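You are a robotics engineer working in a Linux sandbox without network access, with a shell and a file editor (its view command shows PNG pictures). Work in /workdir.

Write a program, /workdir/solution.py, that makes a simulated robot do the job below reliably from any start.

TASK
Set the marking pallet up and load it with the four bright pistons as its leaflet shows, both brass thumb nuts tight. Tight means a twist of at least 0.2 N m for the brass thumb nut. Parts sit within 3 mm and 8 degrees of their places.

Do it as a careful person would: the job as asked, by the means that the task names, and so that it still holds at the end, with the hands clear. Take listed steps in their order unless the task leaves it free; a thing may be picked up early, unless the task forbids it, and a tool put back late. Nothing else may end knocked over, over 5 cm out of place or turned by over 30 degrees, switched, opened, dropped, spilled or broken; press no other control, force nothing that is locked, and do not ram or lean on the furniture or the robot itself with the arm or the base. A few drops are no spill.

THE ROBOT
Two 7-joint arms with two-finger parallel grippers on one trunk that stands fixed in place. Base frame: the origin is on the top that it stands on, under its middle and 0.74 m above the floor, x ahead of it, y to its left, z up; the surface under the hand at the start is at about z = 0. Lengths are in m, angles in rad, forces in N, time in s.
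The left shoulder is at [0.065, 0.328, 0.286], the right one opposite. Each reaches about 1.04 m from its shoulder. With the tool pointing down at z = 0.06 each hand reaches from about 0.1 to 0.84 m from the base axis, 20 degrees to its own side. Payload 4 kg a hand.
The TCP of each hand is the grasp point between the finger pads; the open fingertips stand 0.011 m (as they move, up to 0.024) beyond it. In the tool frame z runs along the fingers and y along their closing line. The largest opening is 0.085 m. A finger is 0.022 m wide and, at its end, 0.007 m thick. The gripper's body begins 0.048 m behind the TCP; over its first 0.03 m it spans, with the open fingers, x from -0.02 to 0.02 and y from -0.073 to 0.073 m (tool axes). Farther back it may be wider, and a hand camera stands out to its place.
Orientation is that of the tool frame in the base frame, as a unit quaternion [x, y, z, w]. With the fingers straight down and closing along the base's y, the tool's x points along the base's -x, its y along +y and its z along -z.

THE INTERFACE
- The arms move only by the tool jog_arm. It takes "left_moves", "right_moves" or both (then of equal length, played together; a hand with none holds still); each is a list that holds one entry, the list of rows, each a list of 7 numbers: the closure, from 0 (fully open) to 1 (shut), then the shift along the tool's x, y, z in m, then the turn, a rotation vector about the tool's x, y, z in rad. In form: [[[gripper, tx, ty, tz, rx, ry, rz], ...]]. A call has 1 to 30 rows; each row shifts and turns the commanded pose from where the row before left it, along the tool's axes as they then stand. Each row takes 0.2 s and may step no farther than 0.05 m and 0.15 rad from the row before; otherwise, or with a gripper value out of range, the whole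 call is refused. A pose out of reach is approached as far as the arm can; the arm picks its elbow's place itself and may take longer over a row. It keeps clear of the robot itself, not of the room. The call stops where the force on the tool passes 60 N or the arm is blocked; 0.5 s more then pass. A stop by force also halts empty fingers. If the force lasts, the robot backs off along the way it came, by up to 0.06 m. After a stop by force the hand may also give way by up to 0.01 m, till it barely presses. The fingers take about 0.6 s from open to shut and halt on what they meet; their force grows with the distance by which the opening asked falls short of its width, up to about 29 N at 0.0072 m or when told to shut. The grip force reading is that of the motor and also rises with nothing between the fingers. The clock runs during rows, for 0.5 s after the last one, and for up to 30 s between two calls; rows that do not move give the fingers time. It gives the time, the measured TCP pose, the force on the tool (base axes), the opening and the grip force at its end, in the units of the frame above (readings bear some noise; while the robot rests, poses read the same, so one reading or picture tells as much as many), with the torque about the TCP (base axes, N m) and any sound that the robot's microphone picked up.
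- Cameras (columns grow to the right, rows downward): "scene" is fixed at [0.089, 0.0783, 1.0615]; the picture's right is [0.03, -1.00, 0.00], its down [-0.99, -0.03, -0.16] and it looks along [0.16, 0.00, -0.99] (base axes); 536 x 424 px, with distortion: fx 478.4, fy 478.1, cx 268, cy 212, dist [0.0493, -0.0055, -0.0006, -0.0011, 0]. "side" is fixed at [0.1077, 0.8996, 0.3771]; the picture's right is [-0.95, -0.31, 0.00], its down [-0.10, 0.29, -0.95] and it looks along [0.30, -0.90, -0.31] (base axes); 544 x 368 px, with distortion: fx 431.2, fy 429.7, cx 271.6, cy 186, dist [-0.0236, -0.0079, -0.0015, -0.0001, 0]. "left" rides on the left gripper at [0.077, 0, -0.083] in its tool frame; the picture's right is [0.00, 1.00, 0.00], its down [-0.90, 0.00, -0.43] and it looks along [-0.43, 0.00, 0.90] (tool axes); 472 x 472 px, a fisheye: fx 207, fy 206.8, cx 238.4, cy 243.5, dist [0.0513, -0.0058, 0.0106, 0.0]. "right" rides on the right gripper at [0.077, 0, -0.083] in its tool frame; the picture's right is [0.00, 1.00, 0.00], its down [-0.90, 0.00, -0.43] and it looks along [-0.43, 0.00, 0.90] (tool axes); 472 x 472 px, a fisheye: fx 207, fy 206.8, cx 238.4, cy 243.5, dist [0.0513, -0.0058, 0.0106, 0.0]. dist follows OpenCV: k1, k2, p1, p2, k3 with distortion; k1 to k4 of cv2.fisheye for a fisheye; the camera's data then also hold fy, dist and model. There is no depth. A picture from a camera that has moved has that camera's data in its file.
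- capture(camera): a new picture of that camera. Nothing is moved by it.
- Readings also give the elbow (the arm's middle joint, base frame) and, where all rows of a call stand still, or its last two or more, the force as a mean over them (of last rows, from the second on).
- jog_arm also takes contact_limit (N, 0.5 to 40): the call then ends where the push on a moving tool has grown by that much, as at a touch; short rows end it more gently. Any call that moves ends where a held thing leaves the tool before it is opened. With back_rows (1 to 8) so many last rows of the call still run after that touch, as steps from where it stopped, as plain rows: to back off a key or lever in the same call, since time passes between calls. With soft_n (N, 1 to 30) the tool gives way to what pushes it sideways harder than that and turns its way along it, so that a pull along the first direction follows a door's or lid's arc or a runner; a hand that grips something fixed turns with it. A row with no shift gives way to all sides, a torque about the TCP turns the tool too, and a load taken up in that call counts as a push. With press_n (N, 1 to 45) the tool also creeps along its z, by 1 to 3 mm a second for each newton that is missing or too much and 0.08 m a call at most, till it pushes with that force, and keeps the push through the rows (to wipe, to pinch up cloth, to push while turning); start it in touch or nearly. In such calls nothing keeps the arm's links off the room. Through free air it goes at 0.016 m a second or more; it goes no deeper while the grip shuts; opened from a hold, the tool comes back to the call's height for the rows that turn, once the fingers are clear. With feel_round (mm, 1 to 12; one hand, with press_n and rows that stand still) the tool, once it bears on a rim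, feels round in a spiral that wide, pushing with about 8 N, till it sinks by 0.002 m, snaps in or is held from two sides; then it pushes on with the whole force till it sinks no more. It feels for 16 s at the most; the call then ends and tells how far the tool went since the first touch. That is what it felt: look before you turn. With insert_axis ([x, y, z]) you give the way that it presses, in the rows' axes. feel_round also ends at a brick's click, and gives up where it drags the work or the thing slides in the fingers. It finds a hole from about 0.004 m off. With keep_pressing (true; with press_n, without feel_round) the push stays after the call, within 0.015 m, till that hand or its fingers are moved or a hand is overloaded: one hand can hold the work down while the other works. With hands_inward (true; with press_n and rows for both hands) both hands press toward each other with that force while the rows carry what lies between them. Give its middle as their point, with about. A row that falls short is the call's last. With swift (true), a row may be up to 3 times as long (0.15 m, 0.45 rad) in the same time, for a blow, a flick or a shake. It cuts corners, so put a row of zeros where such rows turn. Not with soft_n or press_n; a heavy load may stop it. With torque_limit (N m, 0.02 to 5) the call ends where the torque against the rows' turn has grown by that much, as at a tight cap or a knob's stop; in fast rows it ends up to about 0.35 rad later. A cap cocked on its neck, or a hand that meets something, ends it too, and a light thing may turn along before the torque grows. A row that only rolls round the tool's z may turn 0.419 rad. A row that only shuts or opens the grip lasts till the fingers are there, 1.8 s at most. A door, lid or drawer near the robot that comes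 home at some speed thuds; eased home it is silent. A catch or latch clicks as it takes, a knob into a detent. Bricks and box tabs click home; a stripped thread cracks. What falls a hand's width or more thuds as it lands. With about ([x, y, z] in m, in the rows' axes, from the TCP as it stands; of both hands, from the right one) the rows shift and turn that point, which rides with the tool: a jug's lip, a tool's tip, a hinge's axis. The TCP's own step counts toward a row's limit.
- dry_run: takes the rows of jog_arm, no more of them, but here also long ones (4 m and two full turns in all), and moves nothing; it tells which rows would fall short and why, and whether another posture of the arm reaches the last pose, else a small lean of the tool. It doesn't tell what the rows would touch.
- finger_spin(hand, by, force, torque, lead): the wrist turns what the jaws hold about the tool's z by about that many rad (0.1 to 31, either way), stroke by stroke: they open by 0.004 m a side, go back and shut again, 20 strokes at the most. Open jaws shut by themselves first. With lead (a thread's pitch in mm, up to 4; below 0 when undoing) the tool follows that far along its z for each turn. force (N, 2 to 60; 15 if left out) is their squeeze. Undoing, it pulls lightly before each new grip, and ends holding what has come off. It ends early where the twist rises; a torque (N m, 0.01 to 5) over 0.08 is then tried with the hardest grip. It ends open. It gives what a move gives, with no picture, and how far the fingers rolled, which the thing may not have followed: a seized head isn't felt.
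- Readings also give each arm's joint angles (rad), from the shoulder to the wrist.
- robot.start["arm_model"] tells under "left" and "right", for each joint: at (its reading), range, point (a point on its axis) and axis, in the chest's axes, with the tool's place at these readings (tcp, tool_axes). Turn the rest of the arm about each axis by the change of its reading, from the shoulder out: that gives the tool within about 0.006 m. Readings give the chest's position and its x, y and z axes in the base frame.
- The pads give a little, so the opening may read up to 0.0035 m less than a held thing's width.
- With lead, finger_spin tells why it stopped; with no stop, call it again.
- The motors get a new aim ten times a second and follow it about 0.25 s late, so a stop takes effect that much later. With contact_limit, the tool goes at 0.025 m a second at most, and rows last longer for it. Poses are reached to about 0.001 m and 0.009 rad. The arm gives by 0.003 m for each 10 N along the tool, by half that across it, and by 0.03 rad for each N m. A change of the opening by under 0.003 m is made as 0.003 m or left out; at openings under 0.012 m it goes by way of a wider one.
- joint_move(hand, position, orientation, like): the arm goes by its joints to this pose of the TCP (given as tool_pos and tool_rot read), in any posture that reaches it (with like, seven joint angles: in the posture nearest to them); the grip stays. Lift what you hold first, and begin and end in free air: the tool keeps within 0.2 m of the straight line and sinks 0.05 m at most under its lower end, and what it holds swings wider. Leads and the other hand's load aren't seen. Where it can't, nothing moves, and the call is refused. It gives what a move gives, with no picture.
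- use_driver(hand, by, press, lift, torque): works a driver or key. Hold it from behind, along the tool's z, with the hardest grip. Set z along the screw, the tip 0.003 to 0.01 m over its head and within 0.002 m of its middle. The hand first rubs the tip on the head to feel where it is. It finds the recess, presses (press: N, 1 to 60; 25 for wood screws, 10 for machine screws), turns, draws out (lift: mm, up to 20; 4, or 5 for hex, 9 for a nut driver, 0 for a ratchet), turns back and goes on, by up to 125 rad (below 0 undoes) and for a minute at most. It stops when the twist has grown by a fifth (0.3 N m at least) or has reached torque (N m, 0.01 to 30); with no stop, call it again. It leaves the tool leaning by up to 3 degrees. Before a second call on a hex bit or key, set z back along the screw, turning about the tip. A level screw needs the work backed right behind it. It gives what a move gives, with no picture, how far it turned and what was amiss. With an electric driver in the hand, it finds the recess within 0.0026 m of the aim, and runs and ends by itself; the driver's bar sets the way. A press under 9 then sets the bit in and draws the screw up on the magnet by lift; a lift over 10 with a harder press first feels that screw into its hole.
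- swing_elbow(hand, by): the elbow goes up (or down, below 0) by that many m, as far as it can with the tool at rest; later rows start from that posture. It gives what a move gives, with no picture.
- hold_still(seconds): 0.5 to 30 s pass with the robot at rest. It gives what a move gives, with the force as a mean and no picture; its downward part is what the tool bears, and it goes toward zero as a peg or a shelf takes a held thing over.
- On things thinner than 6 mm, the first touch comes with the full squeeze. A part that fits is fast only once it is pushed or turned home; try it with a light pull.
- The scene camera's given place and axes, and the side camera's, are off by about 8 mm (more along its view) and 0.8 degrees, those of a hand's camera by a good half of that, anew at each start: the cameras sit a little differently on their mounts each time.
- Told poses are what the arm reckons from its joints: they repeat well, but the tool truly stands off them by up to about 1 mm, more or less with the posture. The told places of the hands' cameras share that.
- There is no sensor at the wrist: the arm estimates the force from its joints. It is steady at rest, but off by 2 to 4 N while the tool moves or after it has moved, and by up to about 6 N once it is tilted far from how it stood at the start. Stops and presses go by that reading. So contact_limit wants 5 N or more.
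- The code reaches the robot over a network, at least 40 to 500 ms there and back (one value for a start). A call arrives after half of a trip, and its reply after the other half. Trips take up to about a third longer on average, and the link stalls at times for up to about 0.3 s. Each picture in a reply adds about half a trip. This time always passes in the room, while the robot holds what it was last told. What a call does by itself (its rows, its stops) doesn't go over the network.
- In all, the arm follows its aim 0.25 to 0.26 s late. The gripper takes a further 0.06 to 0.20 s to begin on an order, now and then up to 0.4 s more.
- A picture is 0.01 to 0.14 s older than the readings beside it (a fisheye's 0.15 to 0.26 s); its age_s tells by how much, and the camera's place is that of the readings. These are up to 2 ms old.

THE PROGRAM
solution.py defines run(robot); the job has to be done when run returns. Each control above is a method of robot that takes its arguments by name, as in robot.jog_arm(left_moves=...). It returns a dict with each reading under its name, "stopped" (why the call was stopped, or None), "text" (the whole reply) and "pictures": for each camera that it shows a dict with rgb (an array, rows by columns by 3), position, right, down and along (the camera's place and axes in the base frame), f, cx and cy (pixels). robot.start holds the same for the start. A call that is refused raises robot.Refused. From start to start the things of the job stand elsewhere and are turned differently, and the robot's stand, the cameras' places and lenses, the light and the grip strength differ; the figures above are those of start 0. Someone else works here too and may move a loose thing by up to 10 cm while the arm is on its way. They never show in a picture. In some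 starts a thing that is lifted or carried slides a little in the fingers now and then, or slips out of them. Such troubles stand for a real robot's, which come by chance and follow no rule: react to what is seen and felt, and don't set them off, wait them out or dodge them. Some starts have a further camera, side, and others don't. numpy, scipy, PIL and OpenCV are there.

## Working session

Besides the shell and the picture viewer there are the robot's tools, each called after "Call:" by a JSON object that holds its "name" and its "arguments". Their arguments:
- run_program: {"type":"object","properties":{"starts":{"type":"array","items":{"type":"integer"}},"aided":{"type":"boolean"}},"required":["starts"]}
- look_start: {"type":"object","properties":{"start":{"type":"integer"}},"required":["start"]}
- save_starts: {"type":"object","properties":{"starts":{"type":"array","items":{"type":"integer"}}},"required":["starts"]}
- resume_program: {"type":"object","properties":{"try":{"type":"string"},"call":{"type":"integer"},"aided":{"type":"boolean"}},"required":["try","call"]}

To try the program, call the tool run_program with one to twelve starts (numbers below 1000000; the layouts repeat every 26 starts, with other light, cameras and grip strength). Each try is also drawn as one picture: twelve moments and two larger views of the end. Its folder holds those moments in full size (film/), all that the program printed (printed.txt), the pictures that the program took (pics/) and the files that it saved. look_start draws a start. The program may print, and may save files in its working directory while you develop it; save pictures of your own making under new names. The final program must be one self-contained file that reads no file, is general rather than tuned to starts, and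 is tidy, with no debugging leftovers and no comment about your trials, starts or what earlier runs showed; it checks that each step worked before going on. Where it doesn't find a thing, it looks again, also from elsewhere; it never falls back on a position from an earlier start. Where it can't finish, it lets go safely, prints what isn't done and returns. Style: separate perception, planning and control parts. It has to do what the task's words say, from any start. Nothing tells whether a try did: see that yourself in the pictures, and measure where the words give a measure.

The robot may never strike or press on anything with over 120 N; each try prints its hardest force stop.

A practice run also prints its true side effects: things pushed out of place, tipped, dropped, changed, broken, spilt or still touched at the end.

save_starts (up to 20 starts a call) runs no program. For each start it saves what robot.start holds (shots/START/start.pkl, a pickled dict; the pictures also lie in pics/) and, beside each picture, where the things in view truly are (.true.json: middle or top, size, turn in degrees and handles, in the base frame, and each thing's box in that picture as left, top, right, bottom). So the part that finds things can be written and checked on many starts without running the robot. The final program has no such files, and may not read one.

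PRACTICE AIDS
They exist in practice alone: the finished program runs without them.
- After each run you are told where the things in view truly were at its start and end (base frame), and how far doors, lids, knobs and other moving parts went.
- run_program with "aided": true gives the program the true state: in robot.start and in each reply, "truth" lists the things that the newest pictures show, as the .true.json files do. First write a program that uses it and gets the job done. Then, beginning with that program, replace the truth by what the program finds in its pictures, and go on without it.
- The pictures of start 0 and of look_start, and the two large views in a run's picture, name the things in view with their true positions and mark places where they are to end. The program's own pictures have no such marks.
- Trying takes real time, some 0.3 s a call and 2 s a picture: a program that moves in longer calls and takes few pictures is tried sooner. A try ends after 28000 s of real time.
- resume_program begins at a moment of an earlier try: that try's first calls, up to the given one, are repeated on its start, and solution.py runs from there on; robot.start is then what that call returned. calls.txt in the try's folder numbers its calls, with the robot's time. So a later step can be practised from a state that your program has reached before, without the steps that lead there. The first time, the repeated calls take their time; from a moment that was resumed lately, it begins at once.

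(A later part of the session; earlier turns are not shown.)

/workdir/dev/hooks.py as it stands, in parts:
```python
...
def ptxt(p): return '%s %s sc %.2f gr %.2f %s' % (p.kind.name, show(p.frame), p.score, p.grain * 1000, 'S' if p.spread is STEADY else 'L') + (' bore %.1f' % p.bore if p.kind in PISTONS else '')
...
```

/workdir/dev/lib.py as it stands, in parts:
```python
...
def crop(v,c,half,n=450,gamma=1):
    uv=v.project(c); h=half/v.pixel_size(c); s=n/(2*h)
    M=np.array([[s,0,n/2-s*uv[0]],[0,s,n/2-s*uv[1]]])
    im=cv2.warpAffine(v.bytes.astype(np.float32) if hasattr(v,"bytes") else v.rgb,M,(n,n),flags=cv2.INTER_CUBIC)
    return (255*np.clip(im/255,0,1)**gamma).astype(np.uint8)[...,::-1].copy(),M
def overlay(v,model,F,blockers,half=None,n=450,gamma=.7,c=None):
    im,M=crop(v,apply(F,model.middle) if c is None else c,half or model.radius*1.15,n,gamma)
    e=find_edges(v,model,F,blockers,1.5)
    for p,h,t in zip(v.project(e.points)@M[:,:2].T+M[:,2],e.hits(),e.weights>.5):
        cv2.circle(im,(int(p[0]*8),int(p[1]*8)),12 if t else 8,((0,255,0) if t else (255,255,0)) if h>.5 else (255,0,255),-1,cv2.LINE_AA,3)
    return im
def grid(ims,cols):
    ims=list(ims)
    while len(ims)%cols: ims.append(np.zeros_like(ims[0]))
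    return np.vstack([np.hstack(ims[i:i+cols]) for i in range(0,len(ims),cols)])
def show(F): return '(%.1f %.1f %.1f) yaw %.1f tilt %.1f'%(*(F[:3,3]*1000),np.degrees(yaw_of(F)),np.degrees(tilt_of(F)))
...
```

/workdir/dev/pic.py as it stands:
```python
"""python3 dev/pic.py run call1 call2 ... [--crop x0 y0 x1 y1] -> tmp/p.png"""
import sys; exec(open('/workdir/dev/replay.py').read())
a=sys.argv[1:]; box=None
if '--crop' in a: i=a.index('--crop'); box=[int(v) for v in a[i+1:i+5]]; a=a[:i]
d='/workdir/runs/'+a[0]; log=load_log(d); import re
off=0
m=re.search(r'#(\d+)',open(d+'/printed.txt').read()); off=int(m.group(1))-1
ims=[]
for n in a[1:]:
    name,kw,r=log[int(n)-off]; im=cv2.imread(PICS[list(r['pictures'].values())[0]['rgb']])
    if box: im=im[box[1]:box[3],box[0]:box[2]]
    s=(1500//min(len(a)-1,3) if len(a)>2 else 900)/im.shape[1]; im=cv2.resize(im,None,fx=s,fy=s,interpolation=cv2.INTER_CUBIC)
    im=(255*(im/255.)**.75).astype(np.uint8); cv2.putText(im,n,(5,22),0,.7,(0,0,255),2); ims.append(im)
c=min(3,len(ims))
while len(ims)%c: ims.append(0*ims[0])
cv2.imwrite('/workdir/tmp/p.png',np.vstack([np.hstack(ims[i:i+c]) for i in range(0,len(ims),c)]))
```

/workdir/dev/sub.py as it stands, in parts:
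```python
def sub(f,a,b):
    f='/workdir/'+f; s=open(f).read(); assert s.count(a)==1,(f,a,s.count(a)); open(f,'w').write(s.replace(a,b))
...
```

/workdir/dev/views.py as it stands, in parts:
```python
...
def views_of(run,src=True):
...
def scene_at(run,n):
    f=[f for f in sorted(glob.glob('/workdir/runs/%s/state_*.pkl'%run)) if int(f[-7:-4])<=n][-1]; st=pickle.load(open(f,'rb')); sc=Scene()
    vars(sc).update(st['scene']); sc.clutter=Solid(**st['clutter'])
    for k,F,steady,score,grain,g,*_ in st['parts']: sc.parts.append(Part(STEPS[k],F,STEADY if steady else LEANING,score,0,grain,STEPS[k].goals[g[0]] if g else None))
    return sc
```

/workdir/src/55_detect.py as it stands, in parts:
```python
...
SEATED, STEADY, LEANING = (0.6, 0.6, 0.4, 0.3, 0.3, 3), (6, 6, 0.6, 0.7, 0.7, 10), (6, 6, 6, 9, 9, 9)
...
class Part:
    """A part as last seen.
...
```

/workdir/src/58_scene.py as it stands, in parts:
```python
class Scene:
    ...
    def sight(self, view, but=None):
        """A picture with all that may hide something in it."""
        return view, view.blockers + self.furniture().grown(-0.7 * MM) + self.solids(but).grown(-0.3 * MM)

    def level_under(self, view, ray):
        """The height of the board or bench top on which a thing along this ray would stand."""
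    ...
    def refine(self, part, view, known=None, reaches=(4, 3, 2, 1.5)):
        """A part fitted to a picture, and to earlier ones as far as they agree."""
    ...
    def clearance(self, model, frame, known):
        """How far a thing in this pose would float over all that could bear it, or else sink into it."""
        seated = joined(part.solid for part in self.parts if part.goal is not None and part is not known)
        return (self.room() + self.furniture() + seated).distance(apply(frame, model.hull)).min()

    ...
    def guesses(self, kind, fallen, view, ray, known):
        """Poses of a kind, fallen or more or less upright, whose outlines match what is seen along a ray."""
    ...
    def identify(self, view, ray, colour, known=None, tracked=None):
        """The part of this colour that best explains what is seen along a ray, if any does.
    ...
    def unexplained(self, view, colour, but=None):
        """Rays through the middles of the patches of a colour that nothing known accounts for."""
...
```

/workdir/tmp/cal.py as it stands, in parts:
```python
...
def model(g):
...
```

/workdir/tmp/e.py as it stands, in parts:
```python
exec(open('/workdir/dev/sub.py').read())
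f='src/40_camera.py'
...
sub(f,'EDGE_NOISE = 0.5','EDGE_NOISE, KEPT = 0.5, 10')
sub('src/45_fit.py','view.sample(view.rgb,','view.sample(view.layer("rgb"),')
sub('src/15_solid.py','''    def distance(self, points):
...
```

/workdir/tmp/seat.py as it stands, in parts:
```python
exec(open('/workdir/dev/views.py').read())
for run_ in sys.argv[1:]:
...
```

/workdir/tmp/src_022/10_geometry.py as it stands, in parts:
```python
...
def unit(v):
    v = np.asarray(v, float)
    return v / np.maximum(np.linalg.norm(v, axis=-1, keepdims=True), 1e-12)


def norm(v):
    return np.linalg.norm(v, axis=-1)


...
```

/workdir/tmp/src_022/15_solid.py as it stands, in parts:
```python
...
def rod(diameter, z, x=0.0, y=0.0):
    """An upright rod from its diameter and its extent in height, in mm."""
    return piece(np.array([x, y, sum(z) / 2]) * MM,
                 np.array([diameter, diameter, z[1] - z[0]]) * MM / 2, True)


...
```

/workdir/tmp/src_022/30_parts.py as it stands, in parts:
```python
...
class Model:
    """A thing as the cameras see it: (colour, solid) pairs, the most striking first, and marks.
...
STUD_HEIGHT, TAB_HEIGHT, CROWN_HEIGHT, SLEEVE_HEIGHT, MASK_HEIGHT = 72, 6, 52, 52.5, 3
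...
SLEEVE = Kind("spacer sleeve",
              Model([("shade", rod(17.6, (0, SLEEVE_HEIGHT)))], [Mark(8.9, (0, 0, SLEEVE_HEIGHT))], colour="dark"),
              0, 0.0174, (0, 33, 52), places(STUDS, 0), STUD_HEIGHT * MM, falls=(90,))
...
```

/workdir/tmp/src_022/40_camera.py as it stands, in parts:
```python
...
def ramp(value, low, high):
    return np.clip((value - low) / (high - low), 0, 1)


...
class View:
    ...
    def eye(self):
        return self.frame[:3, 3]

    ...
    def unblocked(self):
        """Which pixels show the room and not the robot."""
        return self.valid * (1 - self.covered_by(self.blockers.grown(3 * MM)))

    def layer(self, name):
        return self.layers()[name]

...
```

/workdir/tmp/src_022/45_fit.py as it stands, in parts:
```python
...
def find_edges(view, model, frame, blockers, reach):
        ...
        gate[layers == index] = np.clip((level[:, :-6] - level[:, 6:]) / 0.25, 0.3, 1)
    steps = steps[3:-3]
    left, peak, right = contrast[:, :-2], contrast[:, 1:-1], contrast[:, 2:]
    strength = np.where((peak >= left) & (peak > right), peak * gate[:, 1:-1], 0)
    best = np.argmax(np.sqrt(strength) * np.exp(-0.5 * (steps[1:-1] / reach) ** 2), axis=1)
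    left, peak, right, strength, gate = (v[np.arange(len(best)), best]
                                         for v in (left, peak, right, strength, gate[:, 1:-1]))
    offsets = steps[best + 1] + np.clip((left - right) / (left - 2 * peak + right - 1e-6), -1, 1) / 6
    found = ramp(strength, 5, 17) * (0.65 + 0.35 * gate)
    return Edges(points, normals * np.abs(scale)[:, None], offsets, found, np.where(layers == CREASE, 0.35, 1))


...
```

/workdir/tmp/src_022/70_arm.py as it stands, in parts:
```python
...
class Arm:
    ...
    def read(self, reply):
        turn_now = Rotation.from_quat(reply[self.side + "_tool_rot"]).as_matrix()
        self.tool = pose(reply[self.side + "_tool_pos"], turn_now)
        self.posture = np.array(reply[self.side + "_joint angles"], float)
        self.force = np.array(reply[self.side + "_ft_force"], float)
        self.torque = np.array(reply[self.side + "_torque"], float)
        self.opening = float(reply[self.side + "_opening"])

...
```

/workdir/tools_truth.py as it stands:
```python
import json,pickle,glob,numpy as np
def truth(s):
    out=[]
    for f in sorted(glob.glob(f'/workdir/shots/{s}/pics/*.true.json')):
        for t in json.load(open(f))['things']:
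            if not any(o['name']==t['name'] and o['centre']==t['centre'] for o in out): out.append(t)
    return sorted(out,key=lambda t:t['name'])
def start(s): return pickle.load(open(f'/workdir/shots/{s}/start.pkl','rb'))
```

```bash
cd /workdir && grep -n "" runs/023_start9/printed.txt | awk '/STATE 474/,/STATE 541/' | cut -c1-150 | grep -v "jog_a\|joint" | head -40; python3 dev/pic.py 023_start9 469 474 477 480
```

```text
755:== STATE 474 spacer sleeve
758:  #477 capture
761:  #480 capture
764:  #483 capture
767:  #486 capture
770:  #489 capture
771:     + spacer sleeve (415.8 375.8 8.8) yaw 99.0 tilt 90.0 sc 0.76 gr 2.44 S
774:  #492 capture
775:     - spacer sleeve (415.8 375.8 8.8) yaw 99.0 tilt 90.0 sc 0.76 gr 2.44 S
776:     focus spacer sleeve (415.8 375.8 8.8) yaw 99.0 tilt 90.0 sc 0.76 gr 2.44 S d [0. 0. 0.] r [0. 0. 0.]
779:  #495 capture
780:     + spacer sleeve (-61.5 647.6 0.0) yaw -0.1 tilt 0.0 sc 0.52 gr 2.05 S
783:  #498 capture
786:  #501 capture
789:  #504 capture
790:     + spacer sleeve (265.4 99.2 8.8) yaw -156.8 tilt 90.0 sc 0.55 gr 2.14 S
791:     + spacer sleeve (197.3 123.2 8.8) yaw 34.1 tilt 90.0 sc 0.52 gr 2.34 S
794:  #507 capture
798:  #511 capture
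799:     + spacer sleeve (252.0 122.9 8.8) yaw 62.2 tilt 90.0 sc 0.60 gr 1.58 S
800:     + spacer sleeve (365.0 95.0 8.7) yaw 86.9 tilt 82.8 sc 0.51 gr 1.89 L
801:     - spacer sleeve (197.3 123.2 8.8) yaw 34.1 tilt 90.0 sc 0.52 gr 2.34 S
805:  #515 capture
809:  #519 capture
810:     - spacer sleeve (-61.5 647.6 0.0) yaw -0.1 tilt 0.0 sc 0.52 gr 2.05 S
813:  #522 capture
814:     + spacer sleeve (-55.7 560.2 8.8) yaw -179.0 tilt 90.0 sc 0.59 gr 1.99 S
815:     + spacer sleeve (-55.5 130.8 8.8) yaw -0.2 tilt 90.0 sc 0.53 gr 2.18 S
816:     + spacer sleeve (251.4 113.4 8.8) yaw 17.5 tilt 90.0 sc 0.52 gr 1.91 S
819:  #525 capture
822:  #528 capture
823:     - spacer sleeve (365.0 95.0 8.7) yaw 86.9 tilt 82.8 sc 0.51 gr 1.89 L
824:     - spacer sleeve (251.4 113.4 8.8) yaw 17.5 tilt 90.0 sc 0.52 gr 1.91 S
827:  #531 capture
828:     - spacer sleeve (-55.5 130.8 8.8) yaw -0.2 tilt 90.0 sc 0.53 gr 2.18 S
832:  #535 capture
833:     + spacer sleeve (349.3 355.6 8.8) yaw 99.1 tilt 90.0 sc 0.62 gr 1.72 S
836:  #538 capture
837:== PICK spacer sleeve (251.7 134.8 -0.0) yaw -13.6 tilt 0.0 sc 0.67 gr 1.25 S left cost 0.6 pitch 8 goal 1.1s
840:  #541 capture
```

View /workdir/tmp/p.png

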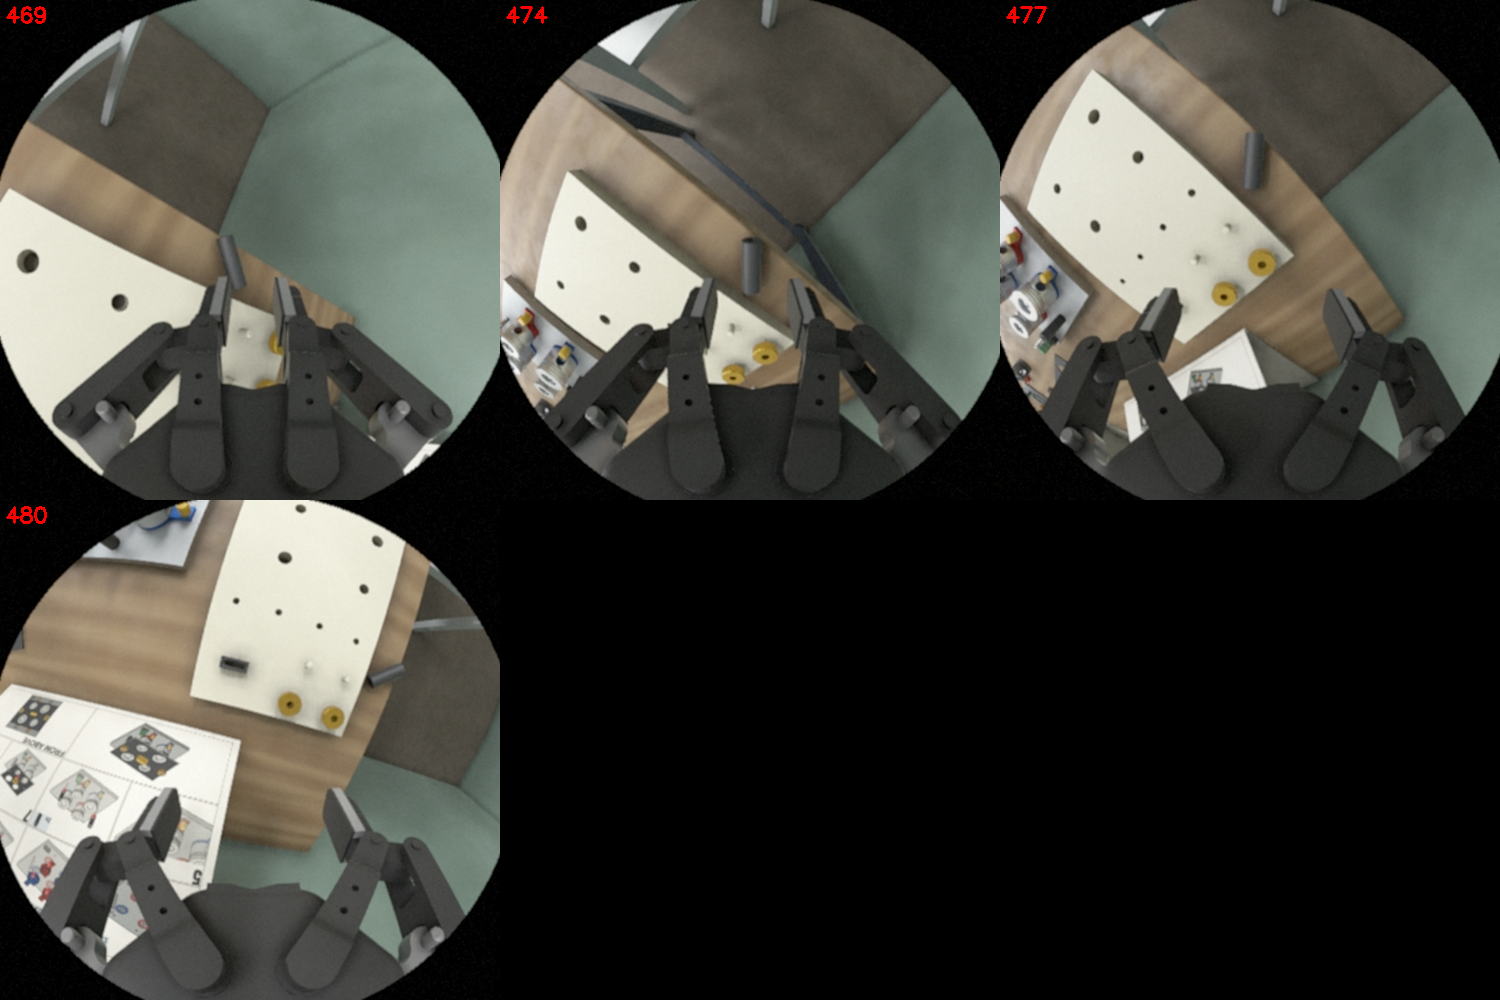

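```bash
cd /workdir && sed -n '/def crop/,$p' dev/lib.py | head -60; cat > tmp/a.py <<'EOF'
exec(open('/workdir/dev/views.py').read())
V=views_of('023_start9'); sc=scene_at('023_start9',474); print(sc.bench_end, show(sc.kit))
ims=[]
for n in (474,477,480,511,538,541):
    v=V[n]; ims+= [v.bytes, np.repeat((v.layer('dark')*v.unblocked()*255).astype(np.uint8)[...,None],3,2)]
    print(n,[ (v.eye+r*(0.01-v.eye[2])/r[2]).round(3) for r in sc.unexplained(v,'dark')])
cv2.imwrite('tmp/p.png',np.vstack([np.hstack(ims[i:i+4]) for i in (0,4,8)])[...,::-1])
EOF
python3 tmp/a.py
```

```text
def crop(v,c,half,n=450,gamma=1):
    uv=v.project(c); h=half/v.pixel_size(c); s=n/(2*h)
    M=np.array([[s,0,n/2-s*uv[0]],[0,s,n/2-s*uv[1]]])
    im=cv2.warpAffine(v.bytes.astype(np.float32) if hasattr(v,"bytes") else v.rgb,M,(n,n),flags=cv2.INTER_CUBIC)
    return (255*np.clip(im/255,0,1)**gamma).astype(np.uint8)[...,::-1].copy(),M
def overlay(v,model,F,blockers,half=None,n=450,gamma=.7,c=None):
    im,M=crop(v,apply(F,model.middle) if c is None else c,half or model.radius*1.15,n,gamma)
    e=find_edges(v,model,F,blockers,1.5)
    for p,h,t in zip(v.project(e.points)@M[:,:2].T+M[:,2],e.hits(),e.weights>.5):
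        cv2.circle(im,(int(p[0]*8),int(p[1]*8)),12 if t else 8,((0,255,0) if t else (255,255,0)) if h>.5 else (255,0,255),-1,cv2.LINE_AA,3)
    return im
def grid(ims,cols):
    ims=list(ims)
    while len(ims)%cols: ims.append(np.zeros_like(ims[0]))
    return np.vstack([np.hstack(ims[i:i+cols]) for i in range(0,len(ims),cols)])
def show(F): return '(%.1f %.1f %.1f) yaw %.1f tilt %.1f'%(*(F[:3,3]*1000),np.degrees(yaw_of(F)),np.degrees(tilt_of(F)))
def dims(make,x0,obs,free=None,rounds=4,spread=(3,3,3,3,3,10),prior=2.0):
    """obs: list of [frame, sights, spread?]; refine the sizes x and all frames"""
    x=np.array(x0,float); free=list(range(len(x))) if free is None else free
    for it in range(rounds):
        m=make(x); rows=[];res=[];W=[]; sp=[np.full(len(free),prior)]
        for k,o in enumerate(obs):
            s=o[2] if len(o)>2 else spread
            o[0]=fit_edges(m,o[0],o[1],s,(2,1.5) if it else (4,3,2,1.5)).frame
            sp.append(np.r_[np.array(s[:3])*MM,np.radians(s[3:])]+1e-7)
            for v,b in o[1]:
                e=find_edges(v,m,o[0],b,2 if it<2 else 1.5)
                if not len(e.points): continue
                J=np.zeros((len(e.points),len(free)+6*len(obs))); J[:,len(free)+6*k:len(free)+6*k+6]=e.jacobian(pose(apply(o[0],m.middle)))
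                from scipy.spatial import cKDTree
                eye=apply(inverse(o[0]),v.eye)
                allp=lambda m:np.vstack([m.creases[0],m.solid.flanks(eye,m.spacing)[0]]+[k.points for k in m.marks])
                P0=allp(m); idx=cKDTree(P0).query(apply(inverse(o[0]),e.points))[1]
                for j,i in enumerate(free):
                    for h in (1e-4,-1e-4):
                        y=x.copy(); y[i]+=h; P1=allp(make(y))
                        if len(P1)==len(P0): J[:,j]=(((P1-P0)[idx]@o[0][:3,:3].T)*e.slopes).sum(1)/h; break
                rows.append(J);res.append(e.offsets);W.append(e.found)
        sp=np.concatenate(sp); J=np.vstack(rows); r=np.concatenate(res); W=np.concatenate(W)
        st=robust_step(J,r,W,sp,0*sp,.8 if it<2 else .5); x[free]+=st[:len(free)]
        for k,o in enumerate(obs):
            A=pose(apply(o[0],m.middle)); o[0]=A@twist(st[len(free)+6*k:len(free)+6*k+6])@inverse(A)@o[0]
    sd=np.sqrt(np.diag(np.linalg.inv((J.T*W/.25)@J+np.diag(sp**-2.))))[:len(free)]
    print('dims',np.round(x,2),'\n  sd',np.round(sd,2),'res',np.median(np.abs(r-J@st)[W>.5]).round(3)); return x
NAMES={'blue spigot':BLUE_SPIGOT,'red spigot':RED_SPIGOT,'index pin':PIN,'wide bright piston':WIDE_PISTON,'narrow bright piston':NARROW_PISTON,'spacer sleeve':SLEEVE,'mask plate':MASK}
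def bbox_centre(p):
    h=p.kind.model.hull; return apply(p.frame,(h.min(0)+h.max(0))/2)
def compare(parts,things):
    things=[t for t in things if t['name'] in NAMES]; used=set()
    for p in sorted(parts,key=lambda p:p.kind.name):
        c=bbox_centre(p); m=[(norm(c-t['centre']),i) for i,t in enumerate(things) if NAMES[t['name']] is p.kind]
        txt=''
        if m:
            d,i=min(m); t=things[i]
            if d<.03:
                used.add(i); dy=wrap(np.degrees(yaw_of(p.frame))-t['yaw'],360/p.kind.symmetry) if p.kind.symmetry else 0
                txt='err %s yaw %.1f tilt %.1f'%(((c-t['centre'])*1000).round(1),dy,np.degrees(tilt_of(p.frame))-t['tilt'])
            else: txt='FALSE'
        print('   %-14s %s sc %.2f gr %.2f %s %s'%(p.kind.name,show(p.frame),p.score,p.grain*1000,'S' if p.spread==STEADY else 'L',txt+(' BORE %.2f'%p.bore if p.kind in PISTONS else '')))
    for i,t in enumerate(things):
0.9550000000000017 (362.8 799.6 20.0) yaw 90.1 tilt 0.0
474 [array([0.411, 0.933, 0.01 ]), array([0.245, 0.593, 0.01 ]), array([0.449, 0.896, 0.01 ]), array([0.248, 0.679, 0.01 ]), array([0.258, 0.52 , 0.01 ])]
477 [array([0.226, 0.618, 0.01 ]), array([0.321, 0.643, 0.01 ]), array([0.199, 0.515, 0.01 ]), array([0.285, 0.59 , 0.01 ]), array([0.307, 0.616, 0.01 ])]
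480 [array([0.31 , 0.618, 0.01 ]), array([0.358, 0.594, 0.01 ]), array([0.753, 0.844, 0.01 ])]
511 [array([0.249, 0.46 , 0.01 ]), array([0.239, 0.531, 0.01 ]), array([0.262, 0.602, 0.01 ]), array([0.32 , 0.626, 0.01 ]), array([0.309, 0.594, 0.01 ]), array([0.32, 0.53, 0.01]), array([0.264, 0.133, 0.01 ]), array([0.411, 0.092, 0.01 ])]
538 [array([ 0.386, -0.063,  0.01 ]), array([ 0.379, -0.093,  0.01 ]), array([ 0.313, -0.107,  0.01 ]), array([0.444, 0.089, 0.01 ]), array([0.378, 0.092, 0.01 ]), array([0.256, 0.129, 0.01 ])]
541 [array([0.416, 0.092, 0.01 ]), array([ 0.337, -0.047,  0.01 ]), array([ 0.32 , -0.097,  0.01 ]), array([0.259, 0.131, 0.01 ]), array([0.264, 0.456, 0.01 ]), array([0.3  , 0.498, 0.01 ])]
```

View /workdir/tmp/p.png

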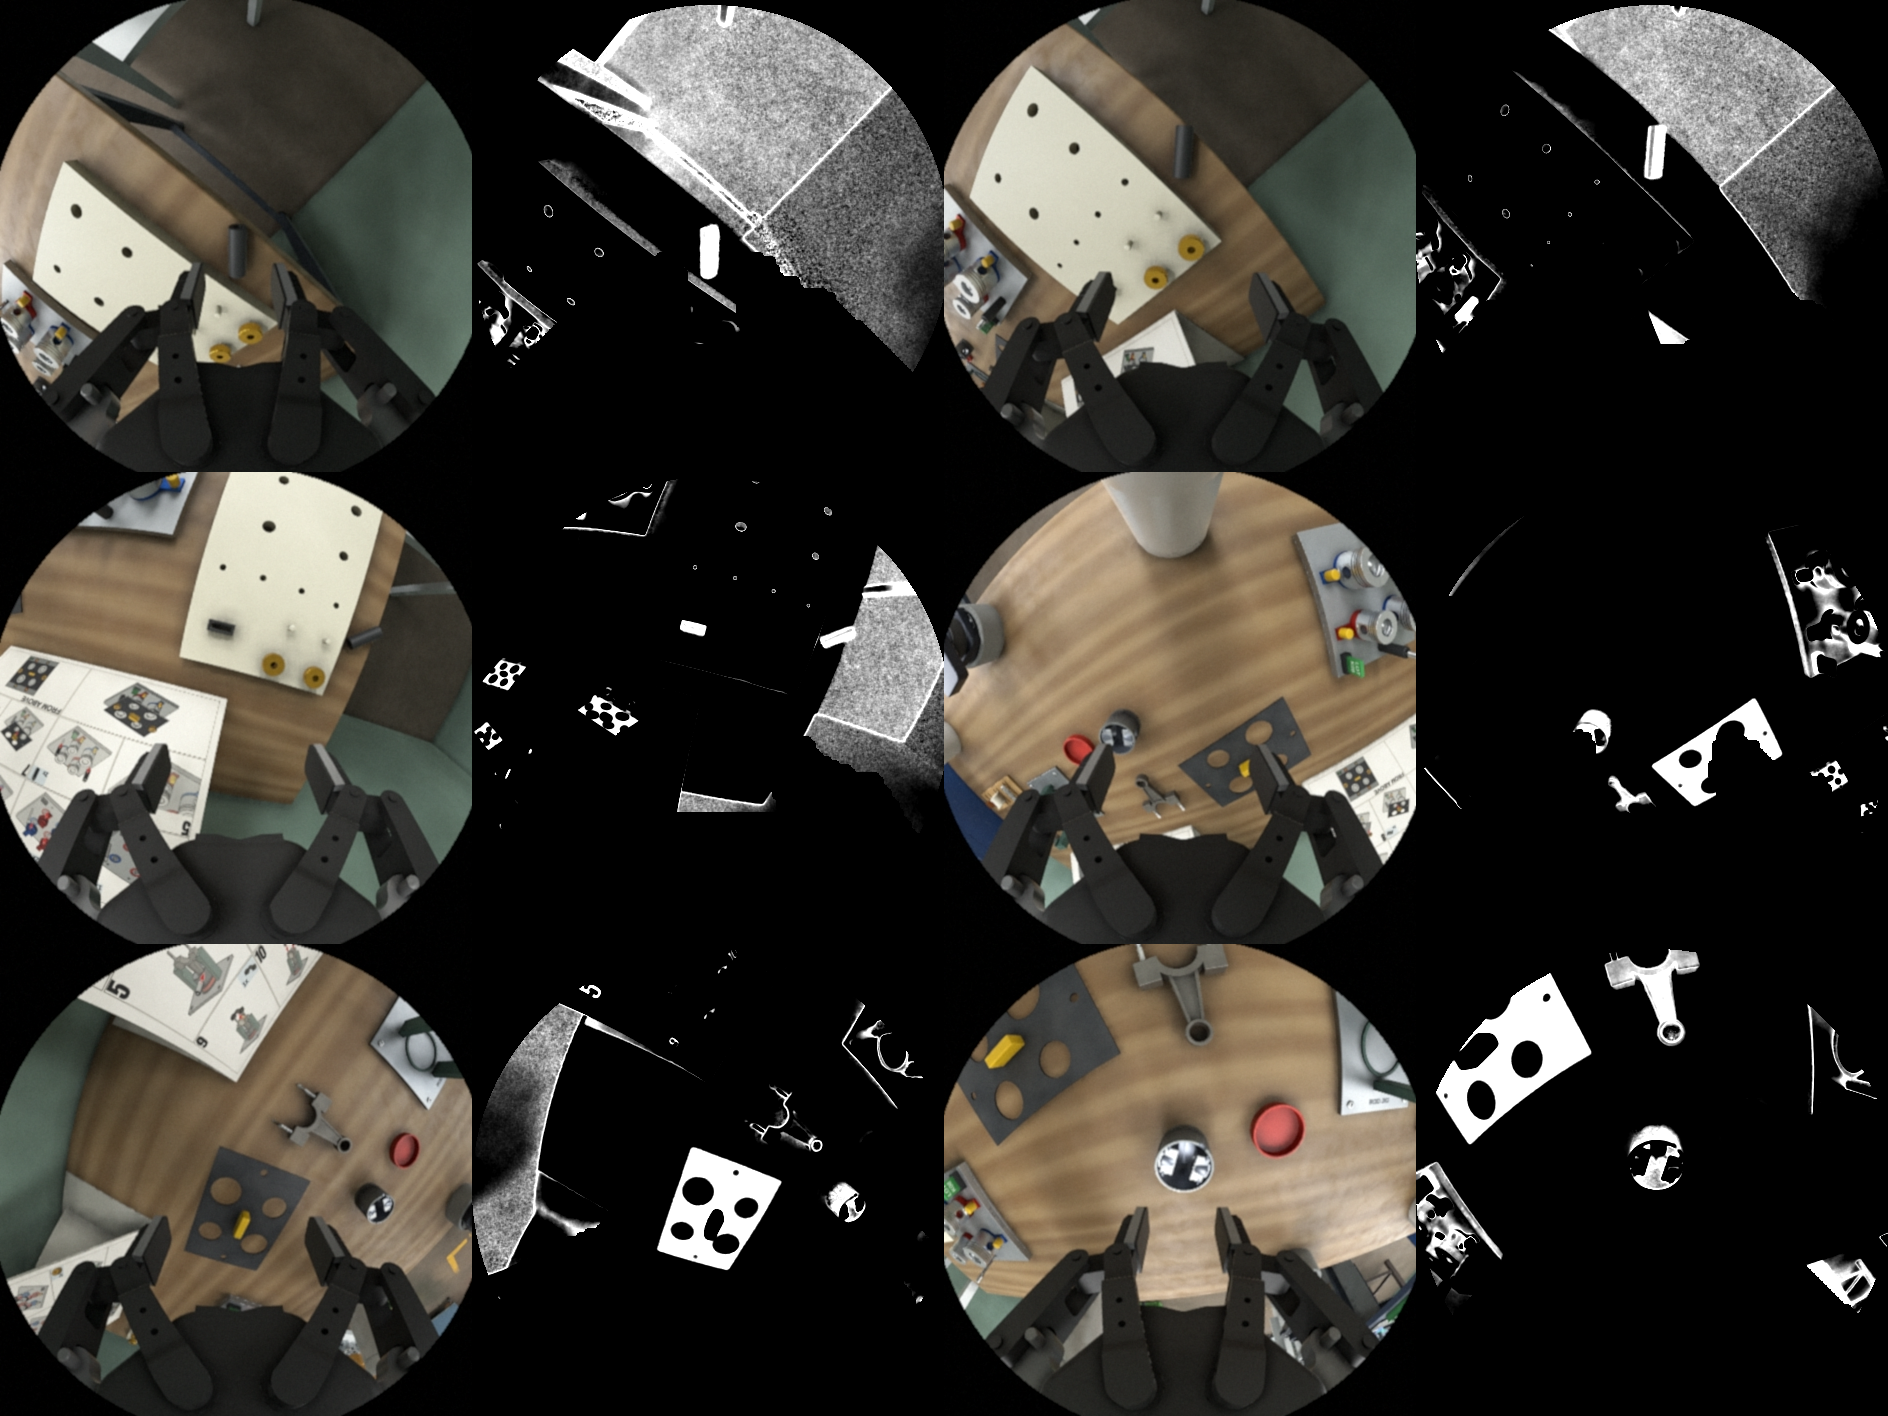

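```bash
cd /workdir && cat > tmp/a.py <<'EOF'
exec(open('/workdir/dev/views.py').read())
V=views_of('023_start9'); sc=scene_at('023_start9',474)
print([ptxt(p) for p in sc.parts if p.goal is None])
ims=[]
for n in (474,477,480):
    v=V[n]; ray=unit(np.array([0.411,0.932,0.009])-v.eye)
    print(n,'levels',sc.level_under(v,ray))
    for fallen in (False,True):
        for o,F in sc.guesses(SLEEVE,fallen,v,ray,None):
            for sp in (STEADY,LEANING):
                p=sc.refine(Part(SLEEVE,F,sp),v,None); print('  %.2f'%o,show(F),'->',ptxt(p), 'clear %.4f'%sc.clearance(SLEEVE.model,p.frame,None))
    p=sc.identify(v,ray,'dark'); print('  ID',p and ptxt(p))
    if p: ims.append(overlay(v,SLEEVE.model,p.frame,sc.sight(v)[1]))
    else: ims.append(crop(v,np.array([0.411,0.932,0.009]),0.04)[0])
cv2.imwrite('tmp/p.png',grid(ims,3))
EOF
python3 tmp/a.py | cut -c1-170
```

```text
['mask plate (430.5 275.1 0.0) yaw 99.4 tilt 0.0 sc 0.88 gr 1.28 S', 'thumb nut (485.0 815.6 20.0) yaw -0.5 tilt 0.0 sc 0.87 gr 0.78 S', 'thumb nut (485.2 872.0 20.0) yaw
474 levels [0.0]
  0.74 (402.2 944.1 -0.0) yaw 0.0 tilt 0.0 -> spacer sleeve (402.4 947.3 -0.0) yaw 0.1 tilt 0.0 sc 0.17 gr 0.88 S clear 0.0000
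  0.74 (402.2 944.1 -0.0) yaw 0.0 tilt 0.0 -> spacer sleeve (400.1 944.5 -1.6) yaw -0.1 tilt 3.9 sc 0.13 gr 0.88 L clear -0.0022
  0.84 (395.1 950.3 8.8) yaw 45.0 tilt 90.0 -> spacer sleeve (395.3 952.4 8.8) yaw 39.9 tilt 90.0 sc 0.39 gr 0.99 S clear 0.0000
  0.84 (395.1 950.3 8.8) yaw 45.0 tilt 90.0 -> spacer sleeve (395.1 952.6 9.2) yaw 39.7 tilt 89.7 sc 0.36 gr 0.99 L clear 0.0004
  0.84 (432.2 913.2 8.8) yaw -135.0 tilt 90.0 -> spacer sleeve (428.9 912.1 8.8) yaw -140.2 tilt 90.0 sc 0.38 gr 0.99 S clear 0.0000
  0.84 (432.2 913.2 8.8) yaw -135.0 tilt 90.0 -> spacer sleeve (428.8 912.2 8.8) yaw -140.2 tilt 89.7 sc 0.35 gr 0.99 L clear -0.0000
  ID None
477 levels [0.0]
  0.65 (422.9 920.1 -0.0) yaw 0.0 tilt 0.0 -> spacer sleeve (423.2 924.3 -0.0) yaw -0.1 tilt 0.0 sc 0.14 gr 0.97 S clear 0.0000
  0.65 (422.9 920.1 -0.0) yaw 0.0 tilt 0.0 -> spacer sleeve (419.4 928.9 0.3) yaw 0.0 tilt 6.9 sc 0.19 gr 0.97 L clear -0.0007
  0.73 (394.8 950.6 8.8) yaw 45.0 tilt 90.0 -> spacer sleeve (394.3 952.5 8.8) yaw 44.9 tilt 90.0 sc 0.34 gr 1.05 S clear 0.0000
  0.73 (394.8 950.6 8.8) yaw 45.0 tilt 90.0 -> spacer sleeve (394.7 952.0 7.1) yaw 44.9 tilt 81.8 sc 0.31 gr 1.05 L clear -0.0016
  0.73 (432.0 913.4 8.8) yaw -135.0 tilt 90.0 -> spacer sleeve (431.3 915.3 8.8) yaw -135.1 tilt 90.0 sc 0.34 gr 1.05 S clear 0.0000
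  0.73 (432.0 913.4 8.8) yaw -135.0 tilt 90.0 -> spacer sleeve (431.3 915.1 14.6) yaw -135.2 tilt 98.2 sc 0.31 gr 1.05 L clear -0.0016
  ID None
480 levels [np.float64(0.02000000028572064), 0.0]
  0.62 (389.8 953.8 8.8) yaw 45.0 tilt 90.0 -> spacer sleeve (394.1 953.2 8.8) yaw 41.0 tilt 90.0 sc 0.54 gr 1.56 S clear 0.0000
  0.62 (389.8 953.8 8.8) yaw 45.0 tilt 90.0 -> spacer sleeve (394.1 952.7 9.7) yaw 41.3 tilt 90.8 sc 0.51 gr 1.56 L clear 0.0002
  0.62 (426.9 916.7 8.8) yaw -135.0 tilt 90.0 -> spacer sleeve (428.6 913.6 8.8) yaw -138.9 tilt 90.0 sc 0.54 gr 1.56 S clear 0.0000
  0.62 (426.9 916.7 8.8) yaw -135.0 tilt 90.0 -> spacer sleeve (428.8 913.4 8.6) yaw -137.9 tilt 86.5 sc 0.50 gr 1.56 L clear -0.0002
  0.59 (429.9 906.3 28.8) yaw -135.0 tilt 90.0 -> spacer sleeve (429.3 902.0 28.8) yaw -140.9 tilt 90.0 sc 0.48 gr 1.45 S clear 0.0022
  0.59 (429.9 906.3 28.8) yaw -135.0 tilt 90.0 -> spacer sleeve (428.7 913.3 8.8) yaw -137.7 tilt 84.9 sc 0.49 gr 1.45 L clear 0.0001
  0.59 (392.8 943.5 28.8) yaw 45.0 tilt 90.0 -> spacer sleeve (396.3 942.6 28.8) yaw 39.1 tilt 90.0 sc 0.49 gr 1.45 S clear 0.0021
  0.59 (392.8 943.5 28.8) yaw 45.0 tilt 90.0 -> spacer sleeve (394.5 952.6 8.8) yaw 40.4 tilt 87.8 sc 0.50 gr 1.45 L clear -0.0000
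  ID None
```

View /workdir/tmp/p.png

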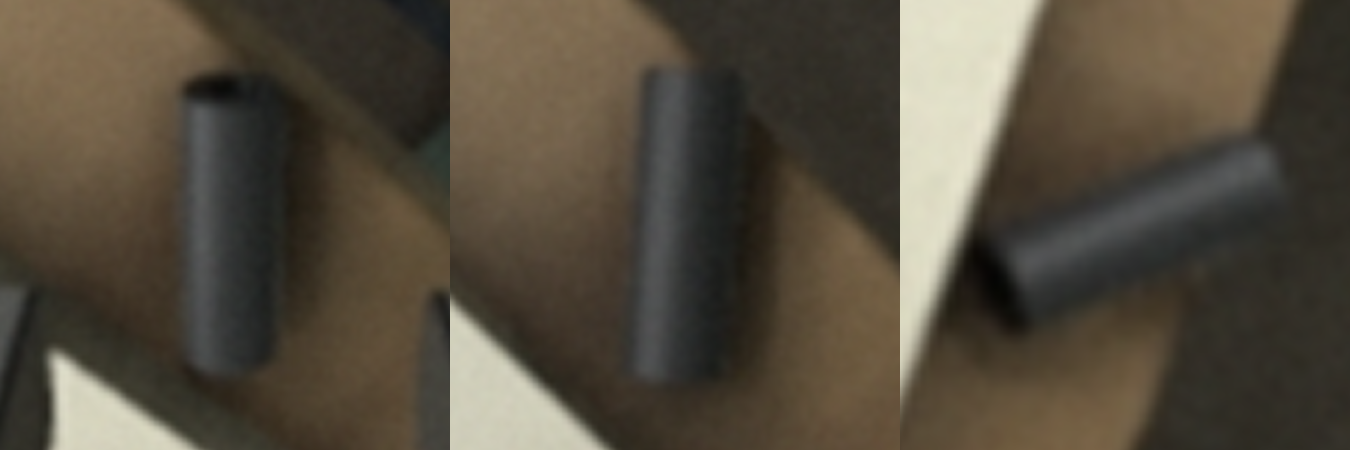

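```bash
cd /workdir && cat > tmp/a.py <<'EOF'
exec(open('/workdir/dev/views.py').read())
V=views_of('023_start9')
cases=[(474,474,(0.411,0.932,0.009)),(474,477,(0.411,0.932,0.009)),(474,480,(0.411,0.932,0.009)),(426,425,(0.059,0.769,0.009)),(426,429,(0.059,0.769,0.009)),(426,432,(0.059,0.769,0.009)),
 (389,393,(0.425,0.776,0.029)),(389,396,(0.425,0.776,0.029)),(354,357,(0.4383,0.8225,0.046)),(354,360,(0.4383,0.8225,0.046)),(363,388,(0.3365,0.557,0.044)),
 (474,538,(0.256,0.129,0.02)),(474,541,(0.256,0.129,0.02)),(474,511,(0.256,0.129,0.02)),(474,541,(0.416,0.092,0.01)),(474,489,(0.44,0.38,0.01)),(474,535,(0.375,0.36,0.01))]
for layer in ('shade','slate'):
  SLEEVE.model.paints[0]=(layer,SLEEVE.model.paints[0][1]); print(layer)
  for s,n,pt in cases:
    sc=scene_at('023_start9',s); sc.upset.add(SLEEVE); sc.parts=[p for p in sc.parts if not(p.kind is SLEEVE and norm(p.middle-pt)<0.03)]
    v=V[n]; ray=unit(np.array(pt)-v.eye)
    g=[o for f in (0,1) for o,F in sc.guesses(SLEEVE,f,v,ray,None)]
    p=sc.identify(v,ray,'dark'); print('  ',n,'outline %.2f'%max(g,default=0),p and ptxt(p), p and '%.2f'%sc.refine(p,v).score)
EOF
python3 tmp/a.py | cut -c1-170
```

```text
shade
   474 outline 0.84 None None
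   477 outline 0.73 None None
   480 outline 0.62 spacer sleeve (394.1 953.2 8.8) yaw 41.0 tilt 90.0 sc 0.53 gr 1.56 S 0.55
   425 outline 0.87 spacer sleeve (40.3 787.9 8.8) yaw 44.9 tilt 90.0 sc 0.91 gr 0.91 S 0.96
   429 outline 0.87 spacer sleeve (39.6 788.9 8.8) yaw 44.9 tilt 90.0 sc 0.92 gr 0.98 S 0.97
   432 outline 0.85 spacer sleeve (40.2 788.6 8.8) yaw 44.5 tilt 90.0 sc 0.78 gr 0.67 S 0.79
   393 outline 0.83 spacer sleeve (416.8 752.1 28.8) yaw 165.4 tilt 90.0 sc 0.89 gr 0.98 S 0.95
   396 outline 0.73 spacer sleeve (429.7 801.6 28.8) yaw -14.5 tilt 89.1 sc 0.78 gr 0.67 L 0.83
   357 outline 0.85 spacer sleeve (438.8 823.6 20.0) yaw -0.0 tilt 0.0 sc 0.90 gr 0.99 S 0.91
   360 outline 0.85 spacer sleeve (438.8 823.9 20.0) yaw -0.0 tilt 0.0 sc 0.85 gr 0.69 S 0.85
   388 outline 0.65 spacer sleeve (336.0 557.5 18.0) yaw -3.1 tilt 0.0 sc 0.84 gr 0.89 S 0.90
   538 outline 0.51 None None
   541 outline 0.48 None None
   511 outline 0.49 None None
   541 outline 0.63 None None
   489 outline 0.77 spacer sleeve (416.1 375.8 8.8) yaw 98.9 tilt 90.0 sc 0.74 gr 2.45 S 0.78
   535 outline 0.67 spacer sleeve (360.7 355.9 8.8) yaw 98.9 tilt 90.0 sc 0.63 gr 1.77 S 0.65
slate
   474 outline 0.84 spacer sleeve (429.3 912.4 8.8) yaw -139.6 tilt 90.0 sc 0.62 gr 0.99 S 0.59
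   477 outline 0.73 None None
   480 outline 0.62 spacer sleeve (394.1 953.1 8.8) yaw 41.1 tilt 90.0 sc 0.57 gr 1.56 S 0.59
   425 outline 0.87 spacer sleeve (40.3 787.9 8.8) yaw 44.9 tilt 90.0 sc 0.91 gr 0.91 S 0.96
   429 outline 0.87 spacer sleeve (39.6 788.9 8.8) yaw 44.9 tilt 90.0 sc 0.92 gr 0.98 S 0.97
   432 outline 0.85 spacer sleeve (77.0 751.2 8.8) yaw -135.5 tilt 90.0 sc 0.78 gr 0.67 S 0.80
   393 outline 0.83 spacer sleeve (430.0 802.9 28.8) yaw -14.5 tilt 90.0 sc 0.89 gr 0.98 S 0.94
   396 outline 0.73 spacer sleeve (429.7 801.6 28.8) yaw -14.5 tilt 89.1 sc 0.77 gr 0.67 L 0.82
   357 outline 0.85 spacer sleeve (438.8 823.6 20.0) yaw 0.0 tilt 0.0 sc 0.90 gr 0.99 S 0.91
   360 outline 0.85 spacer sleeve (438.8 823.9 20.0) yaw -0.0 tilt 0.0 sc 0.85 gr 0.69 S 0.85
   388 outline 0.65 spacer sleeve (336.1 557.5 18.0) yaw -3.3 tilt 0.0 sc 0.85 gr 0.89 S 0.91
   538 outline 0.51 None None
   541 outline 0.48 None None
   511 outline 0.49 None None
   541 outline 0.63 None None
   489 outline 0.77 spacer sleeve (415.9 375.8 8.8) yaw 99.0 tilt 90.0 sc 0.75 gr 2.45 S 0.79
   535 outline 0.67 spacer sleeve (360.8 355.9 8.8) yaw 99.0 tilt 90.0 sc 0.63 gr 1.77 S 0.65
```

```bash
cd /workdir && cp -r src tmp/src_023 && cat dev/sub.py dev/resurvey.py && python3 - <<'EOF'
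exec(open('/workdir/dev/sub.py').read())
sub('30_parts','Model([("shade", rod(17.6, (0, SLEEVE_HEIGHT)))]','Model([("slate", rod(17.6, (0, SLEEVE_HEIGHT)))]')
sub('45_fit','''    found = ramp(strength, 5, 17) * (0.65 + 0.35 * gate)
''','''    dimness = np.clip(200 / (colour.mean(axis=(1, 2)) + 1), 1, 1.8)
    found = ramp(strength * dimness, 5, 17) * (0.65 + 0.35 * gate)
''')
EOF
sed -i "s/for layer in ('shade','slate')/for layer in ('slate',)/" tmp/a.py; python3 tmp/a.py | cut -c1-170
```

```text
def sub(f,a,b):
    f='/workdir/'+f; s=open(f).read(); assert s.count(a)==1,(f,a,s.count(a)); open(f,'w').write(s.replace(a,b))
def cut(f,a,b,new):
    f='/workdir/'+f; s=open(f).read(); assert s.count(a)==1,(f,a,s.count(a)); i=s.index(a); j=s.index(b,i+1) if b else len(s); open(f,'w').write(s[:i]+new+s[j:])
"""python3 dev/resurvey.py run...: feeds the survey's pictures of a run to the current perception"""
import sys; exec(open('/workdir/dev/views.py').read())
from tools_truth import truth
for run_ in sys.argv[1:]:
    with contextlib.redirect_stdout(io.StringIO()):
        V=views_of(run_); d='/workdir/runs/'+run_
        n0=int(sorted(glob.glob(d+'/state_*.pkl'))[0][-7:-4]); old=scene_at(run_,n0)
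        log=load_log(d); st=decode(log[0][2])
        class R: start=st
        rig=Rig(R); first=[rig.view(p) for p in st['pictures'].values()]
        sc=Scene(); t=time.process_time(); sc.read_layout(first); sc.pallet=old.pallet
        vs=[v for n,v in V.items() if n<=n0]
        sc.read_layout(first+vs[:5])
        for v in vs: sc.update(v)
    print(run_,len(vs),'views %.0f s'%(time.process_time()-t),'kit',show(sc.kit),'missing',[k.name for k in STEPS if sc.missing(k)],'leads',[(c,p.round(3)) for c,p in sc.leads])
    compare(sc.parts,truth(int(run_.split('start')[1])%26))
slate
   474 outline 0.84 spacer sleeve (429.3 912.4 8.8) yaw -139.6 tilt 90.0 sc 0.62 gr 0.99 S 0.59
   477 outline 0.73 None None
   480 outline 0.62 spacer sleeve (394.1 953.1 8.8) yaw 41.1 tilt 90.0 sc 0.57 gr 1.56 S 0.59
   425 outline 0.87 spacer sleeve (40.3 787.9 8.8) yaw 44.9 tilt 90.0 sc 0.91 gr 0.91 S 0.96
   429 outline 0.87 spacer sleeve (39.6 788.9 8.8) yaw 44.9 tilt 90.0 sc 0.92 gr 0.98 S 0.97
   432 outline 0.85 spacer sleeve (77.0 751.2 8.8) yaw -135.5 tilt 90.0 sc 0.78 gr 0.67 S 0.80
   393 outline 0.83 spacer sleeve (430.0 802.9 28.8) yaw -14.5 tilt 90.0 sc 0.89 gr 0.98 S 0.94
   396 outline 0.73 spacer sleeve (429.7 801.6 28.8) yaw -14.5 tilt 89.1 sc 0.77 gr 0.67 L 0.82
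   357 outline 0.85 spacer sleeve (438.8 823.6 20.0) yaw 0.0 tilt 0.0 sc 0.90 gr 0.99 S 0.91
   360 outline 0.85 spacer sleeve (438.8 823.9 20.0) yaw -0.0 tilt 0.0 sc 0.85 gr 0.69 S 0.85
   388 outline 0.65 spacer sleeve (336.1 557.5 18.0) yaw -3.3 tilt 0.0 sc 0.85 gr 0.89 S 0.91
   538 outline 0.51 None None
   541 outline 0.48 None None
   511 outline 0.49 None None
   541 outline 0.63 None None
   489 outline 0.77 spacer sleeve (415.9 375.8 8.8) yaw 99.0 tilt 90.0 sc 0.75 gr 2.45 S 0.79
   535 outline 0.67 spacer sleeve (360.8 355.9 8.8) yaw 99.0 tilt 90.0 sc 0.63 gr 1.77 S 0.65Traceback (most recent call last):
  File "<stdin>", line 2, in <module>
  File "<string>", line 2, in sub
FileNotFoundError: [Errno 2] No such file or directory: '/workdir/30_parts'
```

```bash
cd /workdir && python3 - <<'EOF'
exec(open('/workdir/dev/sub.py').read())
sub('src/30_parts.py','Model([("shade", rod(17.6, (0, SLEEVE_HEIGHT)))]','Model([("slate", rod(17.6, (0, SLEEVE_HEIGHT)))]')
sub('src/45_fit.py','''    found = ramp(strength, 5, 17) * (0.65 + 0.35 * gate)
''','''    dimness = np.clip(200 / (colour.mean(axis=(1, 2)) + 1), 1, 1.8)
    found = ramp(strength * dimness, 5, 17) * (0.65 + 0.35 * gate)
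''')
EOF
python3 tmp/a.py | cut -c1-170
```

```text
slate
   474 outline 0.84 spacer sleeve (429.3 912.5 8.8) yaw -139.6 tilt 90.0 sc 0.73 gr 0.99 S 0.73
   477 outline 0.73 spacer sleeve (429.7 913.5 14.4) yaw -138.3 tilt 96.6 sc 0.65 gr 1.05 L 0.65
   480 outline 0.62 spacer sleeve (394.1 953.0 8.8) yaw 41.2 tilt 90.0 sc 0.68 gr 1.56 S 0.74
   425 outline 0.87 spacer sleeve (40.3 787.9 8.8) yaw 44.9 tilt 90.0 sc 0.92 gr 0.91 S 0.98
   429 outline 0.87 spacer sleeve (39.6 788.9 8.8) yaw 44.9 tilt 90.0 sc 0.92 gr 0.98 S 0.98
   432 outline 0.85 spacer sleeve (77.0 751.2 8.8) yaw -135.5 tilt 90.0 sc 0.87 gr 0.67 S 0.90
   393 outline 0.83 spacer sleeve (416.8 752.1 28.8) yaw 165.4 tilt 90.0 sc 0.89 gr 0.98 S 0.95
   396 outline 0.73 spacer sleeve (416.6 750.8 29.6) yaw 165.5 tilt 90.8 sc 0.79 gr 0.67 L 0.85
   357 outline 0.85 spacer sleeve (438.8 823.6 20.0) yaw 0.0 tilt 0.0 sc 0.91 gr 0.99 S 0.92
   360 outline 0.85 spacer sleeve (438.8 823.8 20.0) yaw 0.0 tilt 0.0 sc 0.86 gr 0.69 S 0.87
   388 outline 0.65 spacer sleeve (336.1 557.5 18.0) yaw -3.2 tilt 0.0 sc 0.86 gr 0.89 S 0.93
   538 outline 0.51 None None
   541 outline 0.48 None None
   511 outline 0.49 spacer sleeve (252.4 123.2 8.8) yaw 62.0 tilt 90.0 sc 0.50 gr 1.60 S 0.56
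   541 outline 0.63 None None
   489 outline 0.77 spacer sleeve (415.7 375.7 8.8) yaw 99.1 tilt 90.0 sc 0.77 gr 2.45 S 0.81
   535 outline 0.67 spacer sleeve (360.6 355.9 8.8) yaw 98.9 tilt 90.0 sc 0.63 gr 1.77 S 0.66
```

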